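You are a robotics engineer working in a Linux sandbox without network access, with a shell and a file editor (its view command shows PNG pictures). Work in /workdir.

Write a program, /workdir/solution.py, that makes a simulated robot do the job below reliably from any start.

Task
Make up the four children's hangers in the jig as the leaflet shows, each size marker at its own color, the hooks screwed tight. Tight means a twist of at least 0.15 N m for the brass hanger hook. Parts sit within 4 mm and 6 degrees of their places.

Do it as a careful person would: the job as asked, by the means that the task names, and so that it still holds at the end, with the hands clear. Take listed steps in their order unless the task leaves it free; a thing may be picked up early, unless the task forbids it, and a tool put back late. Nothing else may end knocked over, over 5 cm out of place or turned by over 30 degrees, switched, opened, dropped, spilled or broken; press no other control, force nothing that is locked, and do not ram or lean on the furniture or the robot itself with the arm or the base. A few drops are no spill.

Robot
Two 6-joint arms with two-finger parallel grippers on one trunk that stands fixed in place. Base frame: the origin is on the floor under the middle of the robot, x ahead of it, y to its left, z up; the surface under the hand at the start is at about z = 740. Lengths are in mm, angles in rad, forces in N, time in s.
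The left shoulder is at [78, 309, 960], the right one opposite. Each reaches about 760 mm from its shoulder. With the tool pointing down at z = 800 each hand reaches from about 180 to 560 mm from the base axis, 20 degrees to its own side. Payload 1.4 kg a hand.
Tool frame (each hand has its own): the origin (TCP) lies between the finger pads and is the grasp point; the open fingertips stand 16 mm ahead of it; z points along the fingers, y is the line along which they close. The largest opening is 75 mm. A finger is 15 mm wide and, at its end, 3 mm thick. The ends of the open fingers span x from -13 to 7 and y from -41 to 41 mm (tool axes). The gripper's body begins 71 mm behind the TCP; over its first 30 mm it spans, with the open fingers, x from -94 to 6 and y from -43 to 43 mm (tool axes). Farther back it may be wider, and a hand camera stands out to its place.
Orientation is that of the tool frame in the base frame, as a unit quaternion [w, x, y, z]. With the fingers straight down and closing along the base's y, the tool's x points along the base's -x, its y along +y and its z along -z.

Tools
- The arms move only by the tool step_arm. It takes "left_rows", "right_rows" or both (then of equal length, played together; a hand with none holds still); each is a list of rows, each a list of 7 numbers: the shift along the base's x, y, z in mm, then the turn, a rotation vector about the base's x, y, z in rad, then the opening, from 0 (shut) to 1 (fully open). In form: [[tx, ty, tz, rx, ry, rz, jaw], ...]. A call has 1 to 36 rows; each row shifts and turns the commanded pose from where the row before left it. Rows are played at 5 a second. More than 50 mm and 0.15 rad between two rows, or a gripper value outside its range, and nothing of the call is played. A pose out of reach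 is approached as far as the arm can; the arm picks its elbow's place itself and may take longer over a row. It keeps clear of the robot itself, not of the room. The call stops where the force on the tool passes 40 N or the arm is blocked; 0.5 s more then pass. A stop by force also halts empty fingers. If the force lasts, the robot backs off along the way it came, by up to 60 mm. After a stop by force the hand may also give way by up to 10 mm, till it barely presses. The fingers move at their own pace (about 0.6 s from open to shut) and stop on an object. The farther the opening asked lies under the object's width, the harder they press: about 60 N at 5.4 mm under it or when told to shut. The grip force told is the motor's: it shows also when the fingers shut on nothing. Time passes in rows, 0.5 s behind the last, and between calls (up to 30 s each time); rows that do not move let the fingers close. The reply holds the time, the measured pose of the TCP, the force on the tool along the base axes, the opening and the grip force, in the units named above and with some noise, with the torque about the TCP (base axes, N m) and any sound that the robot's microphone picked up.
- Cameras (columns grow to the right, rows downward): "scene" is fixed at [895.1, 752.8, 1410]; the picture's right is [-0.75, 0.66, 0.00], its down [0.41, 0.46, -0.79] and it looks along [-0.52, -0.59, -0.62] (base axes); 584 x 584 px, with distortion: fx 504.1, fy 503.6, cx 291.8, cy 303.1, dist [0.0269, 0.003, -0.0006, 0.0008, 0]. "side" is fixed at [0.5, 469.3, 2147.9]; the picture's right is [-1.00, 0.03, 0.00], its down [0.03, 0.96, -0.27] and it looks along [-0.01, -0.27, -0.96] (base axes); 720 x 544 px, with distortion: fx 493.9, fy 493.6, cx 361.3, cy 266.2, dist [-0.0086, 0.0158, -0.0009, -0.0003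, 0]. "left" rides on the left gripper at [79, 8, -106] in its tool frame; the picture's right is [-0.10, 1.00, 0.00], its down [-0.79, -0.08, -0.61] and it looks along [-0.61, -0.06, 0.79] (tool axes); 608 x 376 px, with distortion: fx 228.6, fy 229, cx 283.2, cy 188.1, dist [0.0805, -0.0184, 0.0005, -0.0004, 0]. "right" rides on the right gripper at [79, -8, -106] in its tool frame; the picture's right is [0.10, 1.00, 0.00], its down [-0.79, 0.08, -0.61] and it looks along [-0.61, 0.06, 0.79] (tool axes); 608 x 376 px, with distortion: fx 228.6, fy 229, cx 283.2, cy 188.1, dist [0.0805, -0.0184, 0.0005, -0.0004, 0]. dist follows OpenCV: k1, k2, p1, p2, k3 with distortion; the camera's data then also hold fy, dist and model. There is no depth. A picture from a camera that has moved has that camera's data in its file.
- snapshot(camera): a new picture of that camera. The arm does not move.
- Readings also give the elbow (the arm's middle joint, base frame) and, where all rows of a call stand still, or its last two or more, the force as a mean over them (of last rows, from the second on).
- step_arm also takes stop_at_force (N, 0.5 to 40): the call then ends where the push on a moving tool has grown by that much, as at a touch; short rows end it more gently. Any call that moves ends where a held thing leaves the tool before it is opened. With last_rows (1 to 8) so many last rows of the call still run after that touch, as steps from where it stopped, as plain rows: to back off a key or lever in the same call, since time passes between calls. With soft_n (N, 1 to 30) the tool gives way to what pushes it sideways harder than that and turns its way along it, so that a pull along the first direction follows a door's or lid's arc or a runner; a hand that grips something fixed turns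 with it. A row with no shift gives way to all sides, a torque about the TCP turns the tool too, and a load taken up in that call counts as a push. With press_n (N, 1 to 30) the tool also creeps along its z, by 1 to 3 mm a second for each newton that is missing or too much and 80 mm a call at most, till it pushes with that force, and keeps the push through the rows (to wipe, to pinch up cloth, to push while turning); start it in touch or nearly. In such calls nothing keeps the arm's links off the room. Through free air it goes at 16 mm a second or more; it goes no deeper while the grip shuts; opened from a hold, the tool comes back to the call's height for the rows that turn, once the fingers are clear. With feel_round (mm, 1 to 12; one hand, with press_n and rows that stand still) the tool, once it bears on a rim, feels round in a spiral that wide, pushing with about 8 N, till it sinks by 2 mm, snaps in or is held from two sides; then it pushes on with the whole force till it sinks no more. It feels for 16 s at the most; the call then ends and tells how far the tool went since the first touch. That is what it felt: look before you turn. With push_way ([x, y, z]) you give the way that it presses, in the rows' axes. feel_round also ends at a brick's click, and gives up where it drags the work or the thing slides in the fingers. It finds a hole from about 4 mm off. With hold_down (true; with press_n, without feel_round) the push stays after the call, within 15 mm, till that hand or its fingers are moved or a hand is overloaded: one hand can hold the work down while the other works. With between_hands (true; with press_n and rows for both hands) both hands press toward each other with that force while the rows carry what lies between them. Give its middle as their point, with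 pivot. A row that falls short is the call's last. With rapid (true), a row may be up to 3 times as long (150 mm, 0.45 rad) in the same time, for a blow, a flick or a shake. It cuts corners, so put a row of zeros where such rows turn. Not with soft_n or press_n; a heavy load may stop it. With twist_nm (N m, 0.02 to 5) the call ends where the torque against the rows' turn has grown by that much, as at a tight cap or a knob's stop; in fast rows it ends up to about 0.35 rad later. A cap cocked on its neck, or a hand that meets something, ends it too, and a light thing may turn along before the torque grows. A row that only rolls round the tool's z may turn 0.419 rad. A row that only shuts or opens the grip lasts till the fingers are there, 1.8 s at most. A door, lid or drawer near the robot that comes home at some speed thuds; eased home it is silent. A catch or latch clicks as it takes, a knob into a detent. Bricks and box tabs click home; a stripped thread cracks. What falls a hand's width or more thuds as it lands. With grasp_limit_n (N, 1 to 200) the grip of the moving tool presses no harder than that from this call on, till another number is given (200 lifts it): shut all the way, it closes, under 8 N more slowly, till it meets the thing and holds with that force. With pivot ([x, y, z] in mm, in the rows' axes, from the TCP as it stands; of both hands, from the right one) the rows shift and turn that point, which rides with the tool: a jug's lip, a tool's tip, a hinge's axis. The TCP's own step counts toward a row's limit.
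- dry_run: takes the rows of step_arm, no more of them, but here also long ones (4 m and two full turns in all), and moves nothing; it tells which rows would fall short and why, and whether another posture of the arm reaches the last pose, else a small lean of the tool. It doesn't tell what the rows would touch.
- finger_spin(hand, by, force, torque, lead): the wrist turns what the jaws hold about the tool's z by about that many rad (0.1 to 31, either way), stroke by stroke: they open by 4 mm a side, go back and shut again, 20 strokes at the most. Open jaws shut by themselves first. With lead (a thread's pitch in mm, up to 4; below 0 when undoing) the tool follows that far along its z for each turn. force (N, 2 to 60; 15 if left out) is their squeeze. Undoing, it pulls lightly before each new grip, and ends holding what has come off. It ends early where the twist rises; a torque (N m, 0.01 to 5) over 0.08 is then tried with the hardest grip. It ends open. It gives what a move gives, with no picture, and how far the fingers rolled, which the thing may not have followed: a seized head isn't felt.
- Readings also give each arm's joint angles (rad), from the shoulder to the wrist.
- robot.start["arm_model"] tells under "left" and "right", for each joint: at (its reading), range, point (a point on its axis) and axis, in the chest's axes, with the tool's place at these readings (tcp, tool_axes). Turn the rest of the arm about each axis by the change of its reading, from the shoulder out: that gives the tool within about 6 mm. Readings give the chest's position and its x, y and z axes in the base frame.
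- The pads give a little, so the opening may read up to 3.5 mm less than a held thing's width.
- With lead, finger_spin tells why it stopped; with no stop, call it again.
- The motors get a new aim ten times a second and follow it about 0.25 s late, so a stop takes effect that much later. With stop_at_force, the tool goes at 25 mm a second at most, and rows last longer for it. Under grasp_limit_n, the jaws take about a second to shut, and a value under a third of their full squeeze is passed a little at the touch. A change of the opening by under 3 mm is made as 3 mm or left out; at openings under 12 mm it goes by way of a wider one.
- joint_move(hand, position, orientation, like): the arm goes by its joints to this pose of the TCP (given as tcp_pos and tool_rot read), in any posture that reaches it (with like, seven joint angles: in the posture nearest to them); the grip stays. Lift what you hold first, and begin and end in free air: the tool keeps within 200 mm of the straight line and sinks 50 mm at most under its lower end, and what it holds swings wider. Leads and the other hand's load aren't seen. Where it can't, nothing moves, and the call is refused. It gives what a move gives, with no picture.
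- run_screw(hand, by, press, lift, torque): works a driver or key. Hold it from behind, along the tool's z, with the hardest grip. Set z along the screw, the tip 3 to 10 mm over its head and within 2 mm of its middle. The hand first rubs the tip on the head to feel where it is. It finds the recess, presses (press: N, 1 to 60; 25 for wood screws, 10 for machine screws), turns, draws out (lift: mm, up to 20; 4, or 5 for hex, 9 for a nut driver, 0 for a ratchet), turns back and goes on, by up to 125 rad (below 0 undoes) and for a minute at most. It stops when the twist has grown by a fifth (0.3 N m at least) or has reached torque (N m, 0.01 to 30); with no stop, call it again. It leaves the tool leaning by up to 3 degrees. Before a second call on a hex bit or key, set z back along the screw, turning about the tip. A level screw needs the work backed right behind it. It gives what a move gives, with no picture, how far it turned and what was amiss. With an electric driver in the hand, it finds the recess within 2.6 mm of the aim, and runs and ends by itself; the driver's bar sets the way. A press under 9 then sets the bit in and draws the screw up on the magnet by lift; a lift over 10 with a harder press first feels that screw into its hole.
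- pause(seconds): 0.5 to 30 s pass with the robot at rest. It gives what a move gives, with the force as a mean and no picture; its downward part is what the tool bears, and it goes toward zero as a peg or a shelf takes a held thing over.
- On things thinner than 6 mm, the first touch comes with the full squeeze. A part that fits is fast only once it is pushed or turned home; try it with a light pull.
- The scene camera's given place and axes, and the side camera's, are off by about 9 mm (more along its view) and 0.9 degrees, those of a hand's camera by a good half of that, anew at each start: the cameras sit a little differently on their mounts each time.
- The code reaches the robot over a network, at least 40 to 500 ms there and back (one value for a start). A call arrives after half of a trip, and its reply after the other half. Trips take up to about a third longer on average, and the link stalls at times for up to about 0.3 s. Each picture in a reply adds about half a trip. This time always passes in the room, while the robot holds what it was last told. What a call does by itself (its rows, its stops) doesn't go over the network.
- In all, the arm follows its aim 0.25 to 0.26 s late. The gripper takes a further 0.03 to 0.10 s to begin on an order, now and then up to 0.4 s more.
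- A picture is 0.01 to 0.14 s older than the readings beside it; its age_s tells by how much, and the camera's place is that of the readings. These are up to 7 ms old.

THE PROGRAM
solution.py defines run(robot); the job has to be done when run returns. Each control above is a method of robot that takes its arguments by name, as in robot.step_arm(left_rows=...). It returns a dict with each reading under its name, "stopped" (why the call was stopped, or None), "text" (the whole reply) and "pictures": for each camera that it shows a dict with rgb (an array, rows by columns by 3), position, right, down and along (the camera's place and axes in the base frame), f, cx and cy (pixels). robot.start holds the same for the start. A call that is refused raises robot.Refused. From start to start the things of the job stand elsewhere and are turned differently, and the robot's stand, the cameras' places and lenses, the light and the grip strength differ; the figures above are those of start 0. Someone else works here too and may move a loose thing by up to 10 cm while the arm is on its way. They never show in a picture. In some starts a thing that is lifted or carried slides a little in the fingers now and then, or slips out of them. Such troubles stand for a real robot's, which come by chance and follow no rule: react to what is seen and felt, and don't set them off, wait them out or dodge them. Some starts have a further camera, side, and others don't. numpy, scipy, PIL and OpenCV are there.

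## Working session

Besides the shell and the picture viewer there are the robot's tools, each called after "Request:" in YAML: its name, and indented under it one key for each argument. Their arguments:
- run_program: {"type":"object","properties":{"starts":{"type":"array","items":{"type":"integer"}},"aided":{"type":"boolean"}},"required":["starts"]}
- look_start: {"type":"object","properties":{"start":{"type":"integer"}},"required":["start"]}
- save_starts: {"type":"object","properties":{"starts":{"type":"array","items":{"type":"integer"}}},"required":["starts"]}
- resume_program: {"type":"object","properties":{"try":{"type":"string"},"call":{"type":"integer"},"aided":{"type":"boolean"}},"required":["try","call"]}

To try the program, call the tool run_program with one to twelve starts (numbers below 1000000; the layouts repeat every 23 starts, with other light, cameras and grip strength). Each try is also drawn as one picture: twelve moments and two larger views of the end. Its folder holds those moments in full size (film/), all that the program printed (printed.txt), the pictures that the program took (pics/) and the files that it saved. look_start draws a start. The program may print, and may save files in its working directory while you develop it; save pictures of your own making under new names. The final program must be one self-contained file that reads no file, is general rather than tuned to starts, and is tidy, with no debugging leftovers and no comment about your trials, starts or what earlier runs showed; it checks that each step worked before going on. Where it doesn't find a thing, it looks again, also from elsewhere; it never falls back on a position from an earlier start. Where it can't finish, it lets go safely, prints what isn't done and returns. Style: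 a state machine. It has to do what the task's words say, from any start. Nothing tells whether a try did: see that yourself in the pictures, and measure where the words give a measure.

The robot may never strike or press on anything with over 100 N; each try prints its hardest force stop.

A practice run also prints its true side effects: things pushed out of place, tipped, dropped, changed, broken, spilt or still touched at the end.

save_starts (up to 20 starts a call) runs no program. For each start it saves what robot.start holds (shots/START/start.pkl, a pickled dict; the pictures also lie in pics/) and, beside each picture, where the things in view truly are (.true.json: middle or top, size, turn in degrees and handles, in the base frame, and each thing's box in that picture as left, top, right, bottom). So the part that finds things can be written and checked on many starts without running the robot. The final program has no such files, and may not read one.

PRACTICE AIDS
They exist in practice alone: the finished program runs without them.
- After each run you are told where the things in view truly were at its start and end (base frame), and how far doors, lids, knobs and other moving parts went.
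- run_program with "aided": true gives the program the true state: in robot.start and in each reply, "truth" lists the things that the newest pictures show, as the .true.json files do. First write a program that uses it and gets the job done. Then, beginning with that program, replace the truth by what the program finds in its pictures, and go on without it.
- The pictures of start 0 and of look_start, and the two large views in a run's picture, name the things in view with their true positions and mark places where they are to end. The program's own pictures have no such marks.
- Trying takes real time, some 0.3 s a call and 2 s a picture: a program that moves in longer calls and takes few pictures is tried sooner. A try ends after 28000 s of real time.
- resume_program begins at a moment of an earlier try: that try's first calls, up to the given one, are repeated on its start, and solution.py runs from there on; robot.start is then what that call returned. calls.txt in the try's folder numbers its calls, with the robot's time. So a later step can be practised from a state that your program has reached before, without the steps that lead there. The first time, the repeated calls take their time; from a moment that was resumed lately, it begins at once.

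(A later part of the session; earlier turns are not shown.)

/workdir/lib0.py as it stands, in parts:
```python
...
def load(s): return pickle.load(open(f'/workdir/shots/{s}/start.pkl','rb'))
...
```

Request:
run_program:
  starts: [161,169,179,162,172,180,183,192]
  aided: true

```text
start 161: the program ran to its end; ended at 2713 s after 1498 calls; force stops 0; side effects: none; picture: runs/039_start161/film.png
truly, at the start (base frame, mm): hanger jig middle [508.0, 170.0, 771.0], turned -90.0 degrees; hanger body middle [519.0, 485.0, 795.0], turned 1.0 degrees; cedar ring middle [484.0, -132.0, 752.0], turned -72.0 degrees; pink size marker middle [499.0, -183.0, 756.0], turned -113.0 degrees; hanger body middle [520.0, 445.0, 795.0], turned 1.0 degrees; cedar ring middle [523.0, -62.0, 752.0], turned -166.0 degrees; yellow size marker middle [520.0, 7.0, 750.0], turned -175.0 degrees; hanger body middle [521.0, 405.0, 795.0], turned 1.0 degrees; cedar ring middle [442.0, -68.0, 752.0], turned 45.0 degrees; green size marker middle [548.0, -274.0, 756.0], turned 159.0 degrees; hanger body middle [521.0, 365.0, 795.0], turned 1.0 degrees; cedar ring middle [603.0, -285.0, 749.0], turned -7.0 degrees; blue size marker middle [380.0, -73.0, 748.0], turned 124.0 degrees; brass hanger hook middle [575.0, -41.0, 788.0], turned 7.0 degrees; brass hanger hook middle [583.0, -106.0, 788.0], turned 7.0 degrees; brass hanger hook middle [556.0, -176.0, 753.0], turned -174.0 degrees
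truly, at the end (base frame, mm): hanger jig middle [507.0, 168.0, 771.0], turned -91.0 degrees; hanger body middle [508.0, 267.0, 803.0], turned -1.0 degrees; cedar ring middle [508.0, 201.0, 822.0], turned -156.0 degrees; pink size marker middle [509.0, 266.0, 835.0], turned -78.0 degrees; hanger body middle [507.0, 201.0, 803.0], turned -1.0 degrees; cedar ring middle [506.0, 135.0, 822.0], turned 167.0 degrees; yellow size marker middle [507.0, 201.0, 835.0], turned 93.0 degrees; hanger body middle [507.0, 135.0, 803.0], turned -1.0 degrees; cedar ring middle [506.0, 70.0, 822.0], turned 56.0 degrees; green size marker middle [507.0, 135.0, 835.0], turned -109.0 degrees; hanger body middle [506.0, 69.0, 803.0], turned -1.0 degrees; cedar ring middle [508.0, 266.0, 822.0], turned 157.0 degrees; blue size marker middle [506.0, 69.0, 835.0], turned 80.0 degrees; brass hanger hook middle [506.0, 69.0, 883.0], turned 1.0 degrees; brass hanger hook middle [507.0, 135.0, 883.0], turned -1.0 degrees; brass hanger hook middle [507.0, 201.0, 883.0], turned 179.0 degrees
All four hangers are made up; their hooks are tight at 0.28, 0.30, 0.30, 0.28 N m.

start 169: the program ran to its end; ended at 2971 s after 1870 calls; force stops 0; side effects: none; picture: runs/039_start169/film.png
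truly, at the start (base frame, mm): hanger jig middle [419.0, 209.0, 771.0], turned 10.0 degrees; hanger body middle [503.0, 523.0, 795.0], turned 5.0 degrees; cedar ring middle [336.0, -27.0, 752.0], turned 25.0 degrees; pink size marker middle [430.0, -106.0, 756.0], turned 64.0 degrees; hanger body middle [506.0, 484.0, 795.0], turned 5.0 degrees; cedar ring middle [366.0, -75.0, 752.0], turned 99.0 degrees; yellow size marker middle [415.0, 55.0, 750.0], turned -176.0 degrees; hanger body middle [510.0, 444.0, 795.0], turned 5.0 degrees; cedar ring middle [358.0, -129.0, 752.0], turned -177.0 degrees; green size marker middle [479.0, -248.0, 750.0], turned 16.0 degrees; hanger body middle [513.0, 404.0, 795.0], turned 5.0 degrees; cedar ring middle [395.0, -234.0, 752.0], turned 40.0 degrees; blue size marker middle [434.0, -64.0, 756.0], turned -81.0 degrees; brass hanger hook middle [627.0, 19.0, 745.0], turned 172.0 degrees; brass hanger hook middle [520.0, -33.0, 750.0], turned -63.0 degrees; brass hanger hook middle [480.0, -101.0, 753.0], turned 98.0 degrees
truly, at the end (base frame, mm): hanger jig middle [410.0, 207.0, 771.0], turned 9.0 degrees; hanger body middle [507.0, 223.0, 803.0], turned -81.0 degrees; cedar ring middle [506.0, 222.0, 822.0], turned 64.0 degrees; pink size marker middle [312.0, 192.0, 835.0], turned 71.0 degrees; hanger body middle [442.0, 212.0, 803.0], turned -81.0 degrees; cedar ring middle [442.0, 212.0, 822.0], turned 162.0 degrees; yellow size marker middle [376.0, 202.0, 835.0], turned 131.0 degrees; hanger body middle [377.0, 201.0, 803.0], turned -81.0 degrees; cedar ring middle [377.0, 201.0, 822.0], turned -43.0 degrees; green size marker middle [441.0, 212.0, 835.0], turned -115.0 degrees; hanger body middle [312.0,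 191.0, 803.0], turned -81.0 degrees; cedar ring middle [312.0, 192.0, 822.0], turned 103.0 degrees; blue size marker middle [506.0, 223.0, 835.0], turned -68.0 degrees; brass hanger hook middle [377.0, 202.0, 883.0], turned 100.0 degrees; brass hanger hook middle [377.0, -37.0, 753.0], turned -44.0 degrees; brass hanger hook middle [442.0, 212.0, 883.0], turned 101.0 degrees
Setback: the hook's thread does not take.
Setback: no free way for the left hand.
Not done: the hook at the blue patch.

start 179: the program ran to its end; ended at 2570 s after 1372 calls; force stops 0; side effects: none; picture: runs/039_start179/film.png
truly, at the start (base frame, mm): hanger jig middle [453.0, 272.0, 771.0], turned 95.0 degrees; hanger body middle [447.0, 604.0, 795.0], turned -9.0 degrees; cedar ring middle [400.0, -159.0, 752.0], turned -177.0 degrees; pink size marker middle [410.0, -59.0, 756.0], turned 74.0 degrees; hanger body middle [441.0, 565.0, 795.0], turned -9.0 degrees; cedar ring middle [339.0, -20.0, 752.0], turned 94.0 degrees; yellow size marker middle [285.0, 68.0, 752.0], turned 11.0 degrees; hanger body middle [435.0, 525.0, 795.0], turned -9.0 degrees; cedar ring middle [344.0, -86.0, 752.0], turned 94.0 degrees; green size marker middle [469.0, -197.0, 750.0], turned -175.0 degrees; hanger body middle [428.0, 486.0, 795.0], turned -9.0 degrees; cedar ring middle [337.0, -150.0, 752.0], turned 161.0 degrees; blue size marker middle [407.0, -15.0, 756.0], turned -86.0 degrees; brass hanger hook middle [472.0, 56.0, 788.0], turned 4.0 degrees; brass hanger hook middle [477.0, -10.0, 788.0], turned 4.0 degrees; brass hanger hook middle [482.0, -75.0, 788.0], turned 4.0 degrees
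truly, at the end (base frame, mm): hanger jig middle [453.0, 272.0, 771.0], turned 95.0 degrees; hanger body middle [444.0, 371.0, 803.0], turned 5.0 degrees; cedar ring middle [451.0, 305.0, 823.0], turned -173.0 degrees; pink size marker middle [462.0, 173.0, 835.0], turned 146.0 degrees; hanger body middle [450.0, 305.0, 803.0], turned 5.0 degrees; cedar ring middle [463.0, 174.0, 822.0], turned 117.0 degrees; yellow size marker middle [456.0, 239.0, 835.0], turned 156.0 degrees; hanger body middle [456.0, 239.0, 803.0], turned 5.0 degrees; cedar ring middle [445.0, 370.0, 822.0], turned 153.0 degrees; green size marker middle [451.0, 304.0, 835.0], turned 105.0 degrees; hanger body middle [462.0, 173.0, 803.0], turned 5.0 degrees; cedar ring middle [456.0, 238.0, 822.0], turned 104.0 degrees; blue size marker middle [443.0, 371.0, 835.0], turned 15.0 degrees; brass hanger hook middle [463.0, 174.0, 883.0], turned 5.0 degrees; brass hanger hook middle [456.0, 239.0, 883.0], turned 5.0 degrees; brass hanger hook middle [444.0, 371.0, 883.0], turned 6.0 degrees
Setback: the ring is not where it was.
All four hangers are made up; their hooks are tight at 0.29, 0.29, 0.29, 0.28 N m.

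start 162: the program ran to its end; ended at 3569 s after 1845 calls; force stops 0; side effects: none; picture: runs/039_start162/film.png
truly, at the start (base frame, mm): hanger jig middle [485.0, 210.0, 771.0], turned -12.0 degrees; hanger body middle [470.0, 513.0, 795.0], turned 8.0 degrees; cedar ring middle [518.0, -59.0, 752.0], turned 42.0 degrees; pink size marker middle [491.0, -189.0, 756.0], turned -36.0 degrees; hanger body middle [476.0, 473.0, 795.0], turned 8.0 degrees; cedar ring middle [390.0, -18.0, 752.0], turned 176.0 degrees; yellow size marker middle [510.0, -1.0, 752.0], turned -166.0 degrees; hanger body middle [482.0, 434.0, 795.0], turned 8.0 degrees; cedar ring middle [547.0, -282.0, 752.0], turned -25.0 degrees; green size marker middle [505.0, -230.0, 756.0], turned 99.0 degrees; hanger body middle [488.0, 394.0, 795.0], turned 8.0 degrees; cedar ring middle [383.0, -185.0, 750.0], turned -158.0 degrees; blue size marker middle [506.0, -141.0, 756.0], turned 16.0 degrees; brass hanger hook middle [759.0, -62.0, 745.0], turned 70.0 degrees; brass hanger hook middle [630.0, -59.0, 749.0], turned -69.0 degrees; brass hanger hook middle [544.0, -205.0, 753.0], turned 91.0 degrees
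truly, at the end (base frame, mm): hanger jig middle [484.0, 212.0, 771.0], turned -14.0 degrees; hanger body middle [388.0, 236.0, 803.0], turned 76.0 degrees; cedar ring middle [515.0, 203.0, 822.0], turned -174.0 degrees; pink size marker middle [389.0, 236.0, 835.0], turned -26.0 degrees; hanger body middle [452.0, 220.0, 803.0], turned 75.0 degrees; cedar ring middle [580.0, 189.0, 822.0], turned -106.0 degrees; yellow size marker middle [452.0, 220.0, 835.0], turned -92.0 degrees; hanger body middle [516.0, 204.0, 803.0], turned 76.0 degrees; cedar ring middle [388.0, 235.0, 822.0], turned 153.0 degrees; green size marker middle [515.0, 204.0, 835.0], turned 106.0 degrees; hanger body middle [580.0, 188.0, 803.0], turned 76.0 degrees; cedar ring middle [452.0, 219.0, 822.0], turned -71.0 degrees; blue size marker middle [580.0, 188.0, 835.0], turned 87.0 degrees; brass hanger hook middle [452.0, 220.0, 883.0], turned -108.0 degrees; brass hanger hook middle [580.0, 188.0, 883.0], turned -105.0 degrees; brass hanger hook middle [516.0, 204.0, 883.0], turned -103.0 degrees
Setback: the hook slipped out of the fingers.
All four hangers are made up; their hooks are tight at 0.28, 0.31, 0.29, 0.30 N m.

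start 172: the program ran to its end; ended at 3373 s after 1596 calls; force stops 0; side effects: none; picture: runs/039_start172/film.png
truly, at the start (base frame, mm): hanger jig middle [505.0, 204.0, 771.0], turned 180.0 degrees; hanger body middle [466.0, 444.0, 795.0], turned 3.0 degrees; cedar ring middle [412.0, -85.0, 752.0], turned -49.0 degrees; pink size marker middle [498.0, -228.0, 756.0], turned -90.0 degrees; hanger body middle [468.0, 404.0, 795.0], turned 3.0 degrees; cedar ring middle [471.0, -151.0, 752.0], turned 4.0 degrees; yellow size marker middle [524.0, -63.0, 756.0], turned -116.0 degrees; hanger body middle [470.0, 364.0, 795.0], turned 3.0 degrees; cedar ring middle [430.0, -228.0, 752.0], turned 90.0 degrees; green size marker middle [498.0, -294.0, 756.0], turned -90.0 degrees; hanger body middle [472.0, 324.0, 795.0], turned 3.0 degrees; cedar ring middle [419.0, -288.0, 752.0], turned 23.0 degrees; blue size marker middle [383.0, -143.0, 752.0], turned 29.0 degrees; brass hanger hook middle [595.0, -119.0, 752.0], turned 150.0 degrees; brass hanger hook middle [568.0, -162.0, 788.0], turned 0.0 degrees; brass hanger hook middle [556.0, -246.0, 753.0], turned -14.0 degrees
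truly, at the end (base frame, mm): hanger jig middle [505.0, 184.0, 771.0], turned -173.0 degrees; hanger body middle [602.0, 195.0, 803.0], turned -83.0 degrees; cedar ring middle [406.0, 173.0, 822.0], turned 5.0 degrees; pink size marker middle [602.0, 196.0, 835.0], turned -159.0 degrees; hanger body middle [537.0, 188.0, 803.0], turned -83.0 degrees; cedar ring middle [602.0, 196.0, 822.0], turned 3.0 degrees; yellow size marker middle [537.0, 188.0, 835.0], turned -108.0 degrees; hanger body middle [471.0, 180.0, 803.0], turned -83.0 degrees; cedar ring middle [472.0, 181.0, 822.0], turned -13.0 degrees; green size marker middle [471.0, 180.0, 835.0], turned -168.0 degrees; hanger body middle [406.0, 173.0, 803.0], turned -83.0 degrees; cedar ring middle [537.0, 188.0, 822.0], turned -46.0 degrees; blue size marker middle [406.0, 173.0, 835.0], turned -56.0 degrees; brass hanger hook middle [602.0, 196.0, 883.0], turned 96.0 degrees; brass hanger hook middle [406.0, 173.0, 883.0], turned -83.0 degrees; brass hanger hook middle [471.0, 180.0, 883.0], turned -84.0 degrees
All four hangers are made up; their hooks are tight at 0.29, 0.33, 0.28, 0.31 N m.

start 180: the program ran to its end; ended at 2687 s after 1406 calls; force stops 0; side effects: none; picture: runs/039_start180/film.png
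truly, at the start (base frame, mm): hanger jig middle [449.0, 236.0, 771.0], turned 139.0 degrees; hanger body middle [465.0, 575.0, 795.0], turned -13.0 degrees; cedar ring middle [398.0, 45.0, 751.0], turned 80.0 degrees; pink size marker middle [461.0, -97.0, 756.0], turned 169.0 degrees; hanger body middle [455.0, 536.0, 795.0], turned -13.0 degrees; cedar ring middle [338.0, -85.0, 751.0], turned -122.0 degrees; yellow size marker middle [448.0, 4.0, 756.0], turned -90.0 degrees; hanger body middle [446.0, 497.0, 795.0], turned -13.0 degrees; cedar ring middle [383.0, -154.0, 752.0], turned 160.0 degrees; green size marker middle [472.0, -239.0, 752.0], turned 34.0 degrees; hanger body middle [437.0, 458.0, 795.0], turned -13.0 degrees; cedar ring middle [365.0, -229.0, 752.0], turned 156.0 degrees; blue size marker middle [455.0, -48.0, 756.0], turned 155.0 degrees; brass hanger hook middle [592.0, -9.0, 745.0], turned -153.0 degrees; brass hanger hook middle [556.0, -63.0, 749.0], turned -56.0 degrees; brass hanger hook middle [518.0, -128.0, 788.0], turned 0.0 degrees
truly, at the end (base frame, mm): hanger jig middle [445.0, 234.0, 771.0], turned 137.0 degrees; hanger body middle [372.0, 301.0, 803.0], turned 47.0 degrees; cedar ring middle [469.0, 212.0, 822.0], turned 40.0 degrees; pink size marker middle [517.0, 166.0, 835.0], turned -159.0 degrees; hanger body middle [420.0, 256.0, 803.0], turned 47.0 degrees; cedar ring middle [517.0, 166.0, 822.0], turned -13.0 degrees; yellow size marker middle [469.0, 211.0, 835.0], turned -100.0 degrees; hanger body middle [469.0, 211.0, 803.0], turned 47.0 degrees; cedar ring middle [420.0, 256.0, 822.0], turned -143.0 degrees; green size marker middle [421.0, 257.0, 835.0], turned 31.0 degrees; hanger body middle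 [517.0, 167.0, 803.0], turned 47.0 degrees; cedar ring middle [372.0, 301.0, 822.0], turned -165.0 degrees; blue size marker middle [371.0, 300.0, 835.0], turned 116.0 degrees; brass hanger hook middle [420.0, 256.0, 883.0], turned -133.0 degrees; brass hanger hook middle [517.0, 166.0, 883.0], turned -133.0 degrees; brass hanger hook middle [468.0, 211.0, 883.0], turned -132.0 degrees
All four hangers are made up; their hooks are tight at 0.29, 0.30, 0.28, 0.28 N m.

start 183: the program ran to its end; ended at 2780 s after 1588 calls; force stops 0; side effects: none; picture: runs/039_start183/film.png
truly, at the start (base frame, mm): hanger jig middle [426.0, 206.0, 771.0], turned -177.0 degrees; hanger body middle [479.0, 616.0, 795.0], turned -16.0 degrees; cedar ring middle [333.0, 84.0, 750.0], turned -126.0 degrees; pink size marker middle [448.0, -78.0, 756.0], turned -90.0 degrees; hanger body middle [468.0, 578.0, 795.0], turned -16.0 degrees; cedar ring middle [397.0, -2.0, 752.0], turned 48.0 degrees; yellow size marker middle [445.0, 101.0, 752.0], turned -55.0 degrees; hanger body middle [457.0, 540.0, 795.0], turned -16.0 degrees; cedar ring middle [391.0, -74.0, 752.0], turned 172.0 degrees; green size marker middle [476.0, -129.0, 756.0], turned 38.0 degrees; hanger body middle [446.0, 501.0, 795.0], turned -16.0 degrees; cedar ring middle [371.0, -190.0, 750.0], turned 60.0 degrees; blue size marker middle [478.0, 34.0, 756.0], turned -55.0 degrees; brass hanger hook middle [521.0, 80.0, 753.0], turned -114.0 degrees; brass hanger hook middle [572.0, 66.0, 749.0], turned 135.0 degrees; brass hanger hook middle [499.0, -43.0, 753.0], turned -9.0 degrees
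truly, at the end (base frame, mm): hanger jig middle [427.0, 211.0, 771.0], turned -174.0 degrees; hanger body middle [525.0, 222.0, 803.0], turned -83.0 degrees; cedar ring middle [525.0, 222.0, 822.0], turned -153.0 degrees; pink size marker middle [525.0, 222.0, 835.0], turned -87.0 degrees; hanger body middle [459.0, 215.0, 803.0], turned -83.0 degrees; cedar ring middle [459.0, 215.0, 822.0], turned 41.0 degrees; yellow size marker middle [459.0, 216.0, 835.0], turned 54.0 degrees; hanger body middle [394.0, 208.0, 803.0], turned -83.0 degrees; cedar ring middle [394.0, 208.0, 822.0], turned 91.0 degrees; green size marker middle [394.0, 208.0, 835.0], turned 45.0 degrees; hanger body middle [329.0, 201.0, 803.0], turned -84.0 degrees; cedar ring middle [329.0, 200.0, 822.0], turned 8.0 degrees; blue size marker middle [329.0, 200.0, 835.0], turned 178.0 degrees; brass hanger hook middle [329.0, 201.0, 883.0], turned 98.0 degrees; brass hanger hook middle [459.0, 215.0, 883.0], turned 100.0 degrees; brass hanger hook middle [525.0, 222.0, 883.0], turned 102.0 degrees
All four hangers are made up; their hooks are tight at 0.29, 0.28, 0.29, 0.29 N m.

start 192: the program ran to its end; ended at 2666 s after 1512 calls; force stops 0; side effects: none; picture: runs/039_start192/film.png
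truly, at the start (base frame, mm): hanger jig middle [419.0, 209.0, 771.0], turned 10.0 degrees; hanger body middle [502.0, 524.0, 795.0], turned 5.0 degrees; cedar ring middle [336.0, -26.0, 752.0], turned 25.0 degrees; pink size marker middle [430.0, -106.0, 756.0], turned 64.0 degrees; hanger body middle [506.0, 484.0, 795.0], turned 5.0 degrees; cedar ring middle [366.0, -74.0, 752.0], turned 99.0 degrees; yellow size marker middle [415.0, 55.0, 750.0], turned -176.0 degrees; hanger body middle [509.0, 444.0, 795.0], turned 5.0 degrees; cedar ring middle [358.0, -129.0, 752.0], turned -177.0 degrees; green size marker middle [479.0, -248.0, 750.0], turned 16.0 degrees; hanger body middle [513.0, 404.0, 795.0], turned 5.0 degrees; cedar ring middle [395.0, -234.0, 752.0], turned 40.0 degrees; blue size marker middle [434.0, -64.0, 756.0], turned -81.0 degrees; brass hanger hook middle [627.0, 19.0, 745.0], turned 172.0 degrees; brass hanger hook middle [520.0, -33.0, 750.0], turned -63.0 degrees; brass hanger hook middle [481.0, -101.0, 753.0], turned 98.0 degrees
truly, at the end (base frame, mm): hanger jig middle [416.0, 208.0, 771.0], turned 10.0 degrees; hanger body middle [513.0, 224.0, 803.0], turned -80.0 degrees; cedar ring middle [514.0, 225.0, 822.0], turned 74.0 degrees; pink size marker middle [317.0, 191.0, 835.0], turned 80.0 degrees; hanger body middle [448.0, 213.0, 803.0], turned -80.0 degrees; cedar ring middle [448.0, 213.0, 822.0], turned 152.0 degrees; yellow size marker middle [384.0, 202.0, 835.0], turned 129.0 degrees; hanger body middle [383.0, 202.0, 803.0], turned -80.0 degrees; cedar ring middle [383.0, 201.0, 822.0], turned -32.0 degrees; green size marker middle [448.0, 213.0, 835.0], turned -89.0 degrees; hanger body middle [318.0,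 190.0, 803.0], turned -80.0 degrees; cedar ring middle [319.0, 190.0, 822.0], turned 103.0 degrees; blue size marker middle [513.0, 225.0, 835.0], turned -135.0 degrees; brass hanger hook middle [383.0, 202.0, 883.0], turned 103.0 degrees; brass hanger hook middle [513.0, 225.0, 883.0], turned 103.0 degrees; brass hanger hook middle [448.0, 213.0, 883.0], turned 100.0 degrees
Setback: no free way for the left hand.
Setback: the hook is not where it was.
Setback: the hook is not where it was.
All four hangers are made up; their hooks are tight at 0.28, 0.28, 0.30, 0.29 N m.
```

```bash
cd /workdir && python3 - <<'E'
import pickle,glob
for d in sorted(glob.glob('/workdir/runs/039*')):
    L=pickle.load(open(d+'/log.pkl','rb'))
    first,last={},{}
    for e in L:
        for t in e.get('truth') or []:
            if 'marker' in t['name']: first.setdefault(t['name'][0],t.get('tilt')); last[t['name'][0]]=t.get('tilt')
    print(d[14:],[f'{k}:{first[k]}>{last[k]}' for k in first])
E
for s in 161 169 179 192 162; do echo $s; grep -h reads runs/039_start$s/trace.txt | awk '{printf "%s:%s%s %s/%s | ", $1,substr($3,1,1),$4,$5,$6}'; echo; done
```

```text
039_start161 ['p:0>0', 'y:90>0', 'g:0>0', 'b:0>0']
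039_start162 ['p:0>0', 'y:31>0', 'g:0>0', 'b:0>0']
039_start169 ['p:0>0', 'y:90>0', 'g:90>0', 'b:0>0']
039_start172 ['p:0>0', 'y:0>0', 'g:0>0', 'b:29>0']
039_start179 ['p:0>0', 'y:27>0', 'g:90>0', 'b:0>0']
039_start180 ['p:0>0', 'y:0>0', 'g:29>0', 'b:0>0']
039_start183 ['p:0>0', 'y:27>0', 'g:0>0', 'b:0>0']
039_start192 ['p:0>0', 'y:90>0', 'g:90>0', 'b:0>0']
161
514:b2 0.73/0.51 | 547:g2 0.72/0.49 | 579:g2 0.74/0.51 | 630:y2 0.94/0.70 | 659:y2 0.73/0.57 | 691:p2 0.68/0.41 | 720:p2 0.64/0.42 | 
169
500:b2 0.72/0.48 | 535:g2 0.92/0.56 | 560:g2 0.71/0.48 | 597:y2 0.92/0.66 | 628:y2 0.65/0.49 | 630:y3 0.80/0.59 | 669:p2 0.62/0.38 | 
179
447:p2 0.68/0.37 | 483:y2 0.79/0.52 | 506:y2 0.72/0.57 | 508:y3 0.69/0.58 | 510:y4 0.85/0.59 | 544:b2 0.74/0.50 | 656:g2 0.91/0.53 | 684:g2 0.76/0.54 | 
192
515:b2 0.71/0.49 | 545:g2 0.85/0.56 | 576:g2 0.73/0.56 | 610:y2 0.68/0.91 | 638:y2 0.68/0.51 | 674:p2 0.58/0.40 | 676:p3 0.45/0.41 | 678:p4 0.72/0.43 | 
162
534:b2 0.72/0.46 | 564:b2 0.73/0.47 | 594:g2 0.76/0.51 | 619:g2 0.73/0.47 | 653:y2 0.88/0.60 | 675:y2 0.67/0.57 | 677:y3 0.75/0.63 | 679:y4 0.85/0.62 | 714:p2 0.68/0.42 | 739:p2 0.66/0.45 | 
```

```bash
cd /workdir && grep -n "==\|SETBACK" runs/039_start169/trace.txt | tail -40
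```

```text
48: 130 == body 0 1
66: 164 == body 1 1
84: 199 == body 1 2
100: 237 == body 2 1
117: 274 == body 3 1
133: 308 == ring 3 1
165: 365 == ring 2 1
192: 400 == ring 1 1
217: 433 == ring 0 1
231: 459 == ring 0 2
255: 496 == blue 3 1
282: 531 == green 2 1
296: 556 == green 2 2
321: 593 == yellow 1 1
335: 620 == yellow 1 2
340: 624 == yellow 1 3
366: 662 == pink 0 1
392: 699 == hook 3 1
407: 727 == hook 3 2
420: 756 == hook 3 3
429: 789 == hook 3 4
434: 793 == hook 3 5
447: 816 == hook 3 6
460: 842 == hook 3 7
473: 865 == hook 3 8
486: 885 == hook 3 9
500: 907 == hook 3 10
514: 933 == hook 3 11
528: 959 == hook 3 12
542: 984 == hook 3 13
556:1010 == hook 3 14
570:1037 == hook 2 1
614:1184 == hook 1 1
716:1424 SETBACK the hook's thread does not take (start_hook)
723:1443 == hook 1 2
729:1447 == hook 1 3
777:1612 == hook 0 1
827:1790 SETBACK no free way for the left hand (slide_jig travel)
```

```bash
cd /workdir && cat src/l_mount.py
```

```text
# ======================================================================================
# Putting a hanger together
# ======================================================================================

# Heights of the parts' origins over the body's foot when they are home.
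SEATS = {"body": 0.0, "ring": BODY_TOP + 4.2, **dict.fromkeys(COLOURS, BODY_TOP + 16.7), "hook": BODY_TOP + 24.8}
HOPS = [(0, 0)] + [tuple(level(angle * DEG)[:2] * radius) for radius, angles in (
    (2.0, (180, 0, 240, 300, 60, 120)), (3.7, (180, 0, 210, 330, 150, 30, 270, 90, 240, 300, 60, 120))) for angle in angles]
DRAG = 2.5  # so far a hanger may have been dragged before it is measured anew
TWIST = 0.27  # well over the 0.15 N m asked, as the reading is rough
IN_SLOT = np.array([4, 4, 2, 3 * DEG, 3 * DEG, 2 * DEG])
ROCKED = np.array([8, 8, 4, 5 * DEG, 5 * DEG, 2 * DEG])


def as_one(parts):
    """Parts as one shape, and its pose."""
    frame = parts[0].pose
    return Group([(part.shape, inverse(frame) @ part.pose) for part in parts]), frame


def measure_hanger(world, slot, views, spread=IN_SLOT):
    """Move a hanger to where the views show it. Gives the share of its edges that agree."""
    parts, screens = world.stack(slot), world.solids(world.stack(slot))
    shape, before = as_one(parts)
    frame, agreed = best_fit(shape, before, views, spread, screens, (3, 2, 2))
    if agreed < 0.55 and len(views) > 1:
        starts = [nudge(before, np.r_[2 * rock, 0, 0, 0, rock * DEG, 0]) for rock in (-12, -8, -4, 4, 8, 12)]
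        rocked = max((best_fit(shape, start, views, ROCKED, screens, (3, 2, 2)) for start in starts), key=lambda result: result[1])
        frame, agreed = rocked if rocked[1] > agreed + 0.15 else (frame, agreed)
    if agreed > 0.35:
        for part in parts:
            part.put(frame @ inverse(before) @ part.pose)
    trace("  hanger", slot, agreed, "moved", apply(frame, EZ * STUD_TOP) - apply(before, EZ * STUD_TOP), "off", slot_error(world, slot) / [1, 1, 1, DEG, DEG, DEG])
    return agreed


def confirms_hanger(world, slot, view):
    """Whether a close view shows the hanger, and the discs on it, where they are believed to be."""
    parts, screens = world.stack(slot), world.solids(world.stack(slot))
    shape, before = as_one(parts)
    frame, agreed = fit(shape, before, [view], IN_SLOT / 8, screens, (3, 2, 2))
    for part in parts if (agreed or 0) > 0.35 else []:
        part.put(frame @ inverse(before) @ part.pose)
    on_top = fit(*as_one(parts[1:3]), [view], IN_SLOT / 8, screens, (2, 2))[1] if parts[1:] else None
    trace("  close", slot, agreed, on_top)
    return (agreed or 0) > 0.3 and (on_top is None or on_top > 0.3)


def is_askew(world, slot, length, angle):
    error = slot_error(world, slot)
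    return norm(error[:3]) > length or norm(error[3:]) > angle * DEG


def slot_error(world, slot):
    """How the hanger is off its place, at the height of the stud's tip."""
    body = world.stack(slot)[0].pose
    place = max(slot_poses(world, slot), key=lambda frame: frame[:3, 0] @ body[:3, 0])
    return difference(place @ pose(EZ * STUD_TOP), body @ pose(EZ * STUD_TOP))


def look_at_hanger(arm, slot, sides=(-55, 0, 55)):
    return look_round(arm, apply(slot_poses(arm.world, slot)[0], EZ * 70), 185.0, sides)


def hold_over(arm, slot, height, doubtful=False):
    """Bring the held part over its place and measure it there. Gives the pose at which it is to meet that place.

    When in doubt, or when things do not show where they should, the jig and the hanger are measured anew first."""
    world, kind = arm.world, arm.held.kind

    def base():
        return world.fixture("jig") if kind == "body" else world.stack(slot)[0].pose

    for _ in range(3):
        if doubtful:
            back_off(arm, 25.0)
            find_again(arm, "jig")
            if kind != "body" and (measure_hanger(world, slot, look_at_hanger(arm, slot)) < 0.35 or is_askew(world, slot, 8.0, 5.0)):
                break
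        planned = mounting_pose(arm, kind, arm.hold, slot)
        if planned is None:
            break
        local = inverse(base()) @ planned @ arm.hold
        arm.travel(shifted(planned, EZ * height))
        view = look_at_load(arm)
        doubtful = view.seen.get("jig", 1) < 0.25 if kind == "body" else not confirms_hanger(world, slot, view)
        tool = base() @ local @ inverse(arm.hold)
        if not doubtful and apart(tool, planned)[1] < 5 * DEG:
            return tool
    for part in world.stack(slot):
        part.done = False
    raise Setback("the %s cannot be brought to its place" % kind)


def hop_to(arm, tool, hop, height):
    """Stand still over a pose, off it by so much toward the camera and to the side."""
    toward = unit(tool[:3, 0] * (1, 1, 0))
    above = shifted(tool, toward * hop[0] + np.cross(EZ, toward) * hop[1] + EZ * height)
    arm.line(above)
    arm.settle(above, 0.45)


def sink(arm, tool, depth):
    """Aim so far under the pose. Gives how far under it the hand has got."""
    arm.push(EZ * (tool[2, 3] - depth - arm.aim[2, 3]), 3.0, rest=1)
    return tool[2, 3] - arm.tool[2, 3]


def feel_down(arm, tool, depths):
    """Sink to these depths under a pose, one by one, until something bears the held part.

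    Gives how far it has got, and how far it has skidded aside beyond the play of the hanger."""
    idle, start = arm.force[2], apply(arm.tool, arm.hold[:3, 3])
    for depth in depths:
        reached = sink(arm, tool, depth)
        trace("   feel", depth, reached, arm.force[2] - idle)
        if depth - reached > min(4.5, 0.8 * depth) or arm.force[2] - idle > 5.0:
            break
    return reached, max(0.0, norm((apply(arm.tool, arm.hold[:3, 3]) - start)[:2]) - 2.0)


def lower_into_slot(arm, tool):
    near = shifted(tool, EZ * 4)
    arm.line(near, 5.0)
    arm.settle(near, 0.5, 3)
    depth = sink(arm, tool, 2.0)
    trace("  seated", arm.tool[:3, 3] - tool[:3, 3], arm.force)
    return depth


def seat_body(arm, slot):
    tool = hold_over(arm, slot, 48.0)
    for aside in (0, 2, -2, 4, -4):
        hop_to(arm, tool, (0, aside), 31.0)
        if sink(arm, tool, -18.0) > -22.0:
            lower_into_slot(arm, tool)
            let_go(arm, "jig", slot)
            return back_off(arm, 50.0)
        arm.push(EZ * 13)
    raise Setback("the body does not go into its slot")


def thread_disc(arm, slot):
    """Feel for the stud with the disc's hole, and slide the disc down it.

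    The hanger is measured anew when the disc has stuck half way, which is beside the stud, or may have dragged it along."""
    kind = arm.held.kind
    home = STUD_TOP + SHAPES[kind].high[2] - SEATS[kind]
    for again, hops in enumerate((HOPS[:7], HOPS)):
        tool, dragged = hold_over(arm, slot, 32.0, again), 0.0
        for hop in hops:
            hop_to(arm, tool, hop, 2.5)
            depth, skid = feel_down(arm, tool, (4.0, 7.0, 11.0, 16.0, home - 0.5))
            dragged += skid
            trace("  hop", np.array(hop), depth, arm.tool[:2, 3] - tool[:2, 3], arm.force, "skid", skid)
            if depth > home - 6.0:
                let_go(arm, "jig", slot, 12.0)
                return back_off(arm)
            sink(arm, tool, -4.0)
            if depth > 7.0 or dragged > DRAG:
                break
        sink(arm, tool, -15.0)
    raise Setback("the %s does not go onto the stud" % kind)


def lifts_hanger(arm, slot):
    """Raise the held hook a little and see whether the hanger's discs come along, as they do once the thread has taken."""
    before = arm.look()
    arm.push(EZ * (arm.tool[2, 3] + 11.0 - arm.aim[2, 3]), 4.0, rest=1)
    after = arm.look()
    arm.rig.refresh([before, after])
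    before.mask_gripper(3)
    marks = before.visible(*as_one(arm.world.stack(slot)[1:]))
    if len(marks) < 12:
        return False
    points = np.vstack([marks.at + marks.out * offset for offset in (-2.5, -1.2, 1.2, 2.5)])
    colours = before.sample(before.smooth, before.project(points))

    def mismatch(pixels):
        shifts = itertools.product((-2, -1, 0, 1, 2), repeat=2)
        return min(np.abs(after.sample(after.smooth, pixels + shift) - colours).mean() for shift in shifts)

    trace("  lift test", after.tool[2, 3] - before.tool[2, 3], mismatch(before.project(points)), mismatch(after.project(points)))
    return mismatch(before.project(points)) < 0.85 * mismatch(after.project(points))


def start_hook(arm, slot):
    """Set the hook's nut on the stud and turn it until the thread holds it."""
    world = arm.world
    for again, hops in enumerate((HOPS[:7], HOPS[:15])):
        tool, dragged = hold_over(arm, slot, 14.0, again), 0.0
        tip = apply(tool, arm.hold[:3, 3])
        for hop in hops:
            hop_to(arm, tool, np.array(hop) * 1.3, 3.0)
            depth, skid = feel_down(arm, tool, (5.0, 7.5, 10.0))
            dragged += skid
            trace("  hop", np.array(hop), depth, apply(arm.tool, arm.hold[:3, 3]) - tip, arm.force, "skid", skid)
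            if lifts_hanger(arm, slot) and (depth < 5.0 or lifts_hanger(arm, slot)):
                sink(arm, tool, depth + 2.0)
                angles = np.arange(50, 171, 10) * DEG
                in_reach = itertools.takewhile(lambda angle: arm.room(turned_about(arm.aim, tip, turn(-EZ * angle))) > 0.1, angles)
                arm.spin(tip, -max(in_reach, default=40 * DEG), -0.4)
                part = arm.held
                let_go(arm, "jig", slot, 22.0)
                body = world.stack(slot)[0].pose
                return part.put(body @ flat_pose(0, 0, STUD_TOP - 1.5, heading(body[:3, :3].T @ part.pose[:3, 0])))
            if dragged > DRAG:
                break
        sink(arm, tool, -12.0)
    raise Setback("the hook's thread does not take")


def tighten(arm, point, idle):
    """Turn on in small steps. Gives the twist that was reached; at first the joints' stiction adds to it."""
    twists = [0.0]
    while len(twists) < 16 and arm.room(turned_about(arm.aim, point, turn(-EZ * 3 * DEG))) > 0.03:
        arm.spin(point, -2.5 * DEG)
        arm.push(np.zeros(3), rest=1)
        twists.append(arm.twist() - idle)
        if np.mean(twists[-2:]) > TWIST * (1.0 if len(twists) > 5 else 1.45):
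            break
    trace("   twist", twists, idle)
    return np.mean(twists[-2:])


def screw_hook(arm, slot):
    """Turn the hook home by half turns, gripping its loop anew for each."""
    world, grips = arm.world, list(loop_grips((8,)))
    hook, idle = world.stack(slot)[-1], [0.05]
    for _ in range(24):
        point = hook.pose[:3, 3]
        frame = flat_pose(*point, heading(hook.pose[:3, 0]))
        frame[:3, 3] += apply(hook.pose, EZ * LOOP_CENTRE) - apply(frame, EZ * LOOP_CENTRE)

        def swing(tool):
            return wrap(heading(-tool[:3, 0]) - arm.bearing(point))

        grip = min(grips, key=lambda g: abs(swing(frame @ g.local) - 12 * DEG))
        tool = frame @ grip.local
        if apart(arm.aim, tool)[0] > 12:
            arm.jaws(grip.opening)
            arm.travel(shifted(tool, EZ * 25))
        else:
            arm.jaws(53.0)
            arm.push(EZ * 1.5)
            arm.spin(point, swing(tool) - swing(arm.aim))
        arm.line(tool)
        arm.settle(tool, 0.8, 2)
        arm.shut(SQUEEZE["hook"])
        if not 1.8 < arm.opening < WIRE + 2.5:
            raise Setback("the fingers missed the hook's loop")
        stopped = arm.spin(point, -88 * DEG - swing(tool), -1.5, twist_nm=0.2)
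        hook.twist = tighten(arm, point, np.median(idle)) if stopped else 0.0
        turned = swing(arm.tool) - swing(tool)
        trace("  stroke", _, round(swing(tool) / DEG), round(turned / DEG), arm.twist(), arm.force, arm.tool[:3, 3] - tool[:3, 3])
        hook.put(hook.pose @ flat_pose(0, 0, turned / (2 * math.pi), turned))
        if hook.twist > TWIST:
            arm.follow([arm.read], 5.0)
            arm.jaws(grip.opening)
            return back_off(arm, 30.0)
        idle += [] if stopped else [min(0.12, arm.twist())]
    raise Setback("the hook does not get tight")


def measure_on_stud(world, part, views):
    """How far above its seat a ring, marker or hook is; None if the views do not show it on the stud."""
    body, best = world.stack(part.slot)[0].pose, (0.0, None)
    yaw = heading(body[:3, :3].T @ part.pose[:3, 0])
    yaws = yaw + np.arange(0, 360, 20) * DEG if part.kind == "hook" else [yaw]
    spread = np.array([0.8, 0.8, 3, 2 * DEG, 2 * DEG, 10 * DEG])
    for angle, height in itertools.product(yaws, (0, 4)):
        frame, agreed = fit(part.shape, body @ flat_pose(0, 0, SEATS[part.kind] + height, angle), views, spread, world.solids([part]))
        best = max(best, (agreed or 0, frame), key=lambda result: result[0])
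        if best[0] > 0.7:
            break
    trace("  on stud", part.kind, best[0], None if best[1] is None else (inverse(body) @ best[1])[:3, 3] - EZ * SEATS[part.kind])
    if best[0] < 0.35:
        return None
    local = inverse(body) @ best[1]
    part.put(body @ flat_pose(0, 0, local[2, 3], heading(local[:3, 0])))
    return local[2, 3] - SEATS[part.kind]


def straighten(arm, slot):
    """Lift a hanger a little by one wing and set it down in the middle of its slot. Tells whether there was a way."""
    world = arm.world
    parts = world.stack(slot)
    body = parts[0]
    move = max(slot_poses(world, slot), key=lambda frame: frame[:3, 0] @ body.pose[:3, 0]) @ inverse(body.pose)
    grip = best_grip(arm, body, list(wing_grips()), lambda g: strain(arm, shifted(move @ body.pose @ g.local, EZ * 4)) < np.inf)
    if grip is None:
        return False
    trace("straighten", slot, grip.local[:3, 3], (body.pose @ grip.local)[:3, 2])
    arm.make_way(body.at)
    arm.jaws(grip.opening)
    arm.travel(shifted(body.pose @ grip.local, EZ * HOVER))
    arm.observe()
    descend(arm, body.pose @ grip.local, 25.0)
    arm.shut(SQUEEZE["body"])
    if abs(arm.opening - grip.width) > 3:
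        raise Setback("the fingers missed the hanger")
    arm.push(EZ * 3)
    lower_into_slot(arm, move @ body.pose @ grip.local)
    for part in parts:
        part.put(move @ part.pose)
    arm.jaws(grip.opening)
    back_off(arm)
    return True
```

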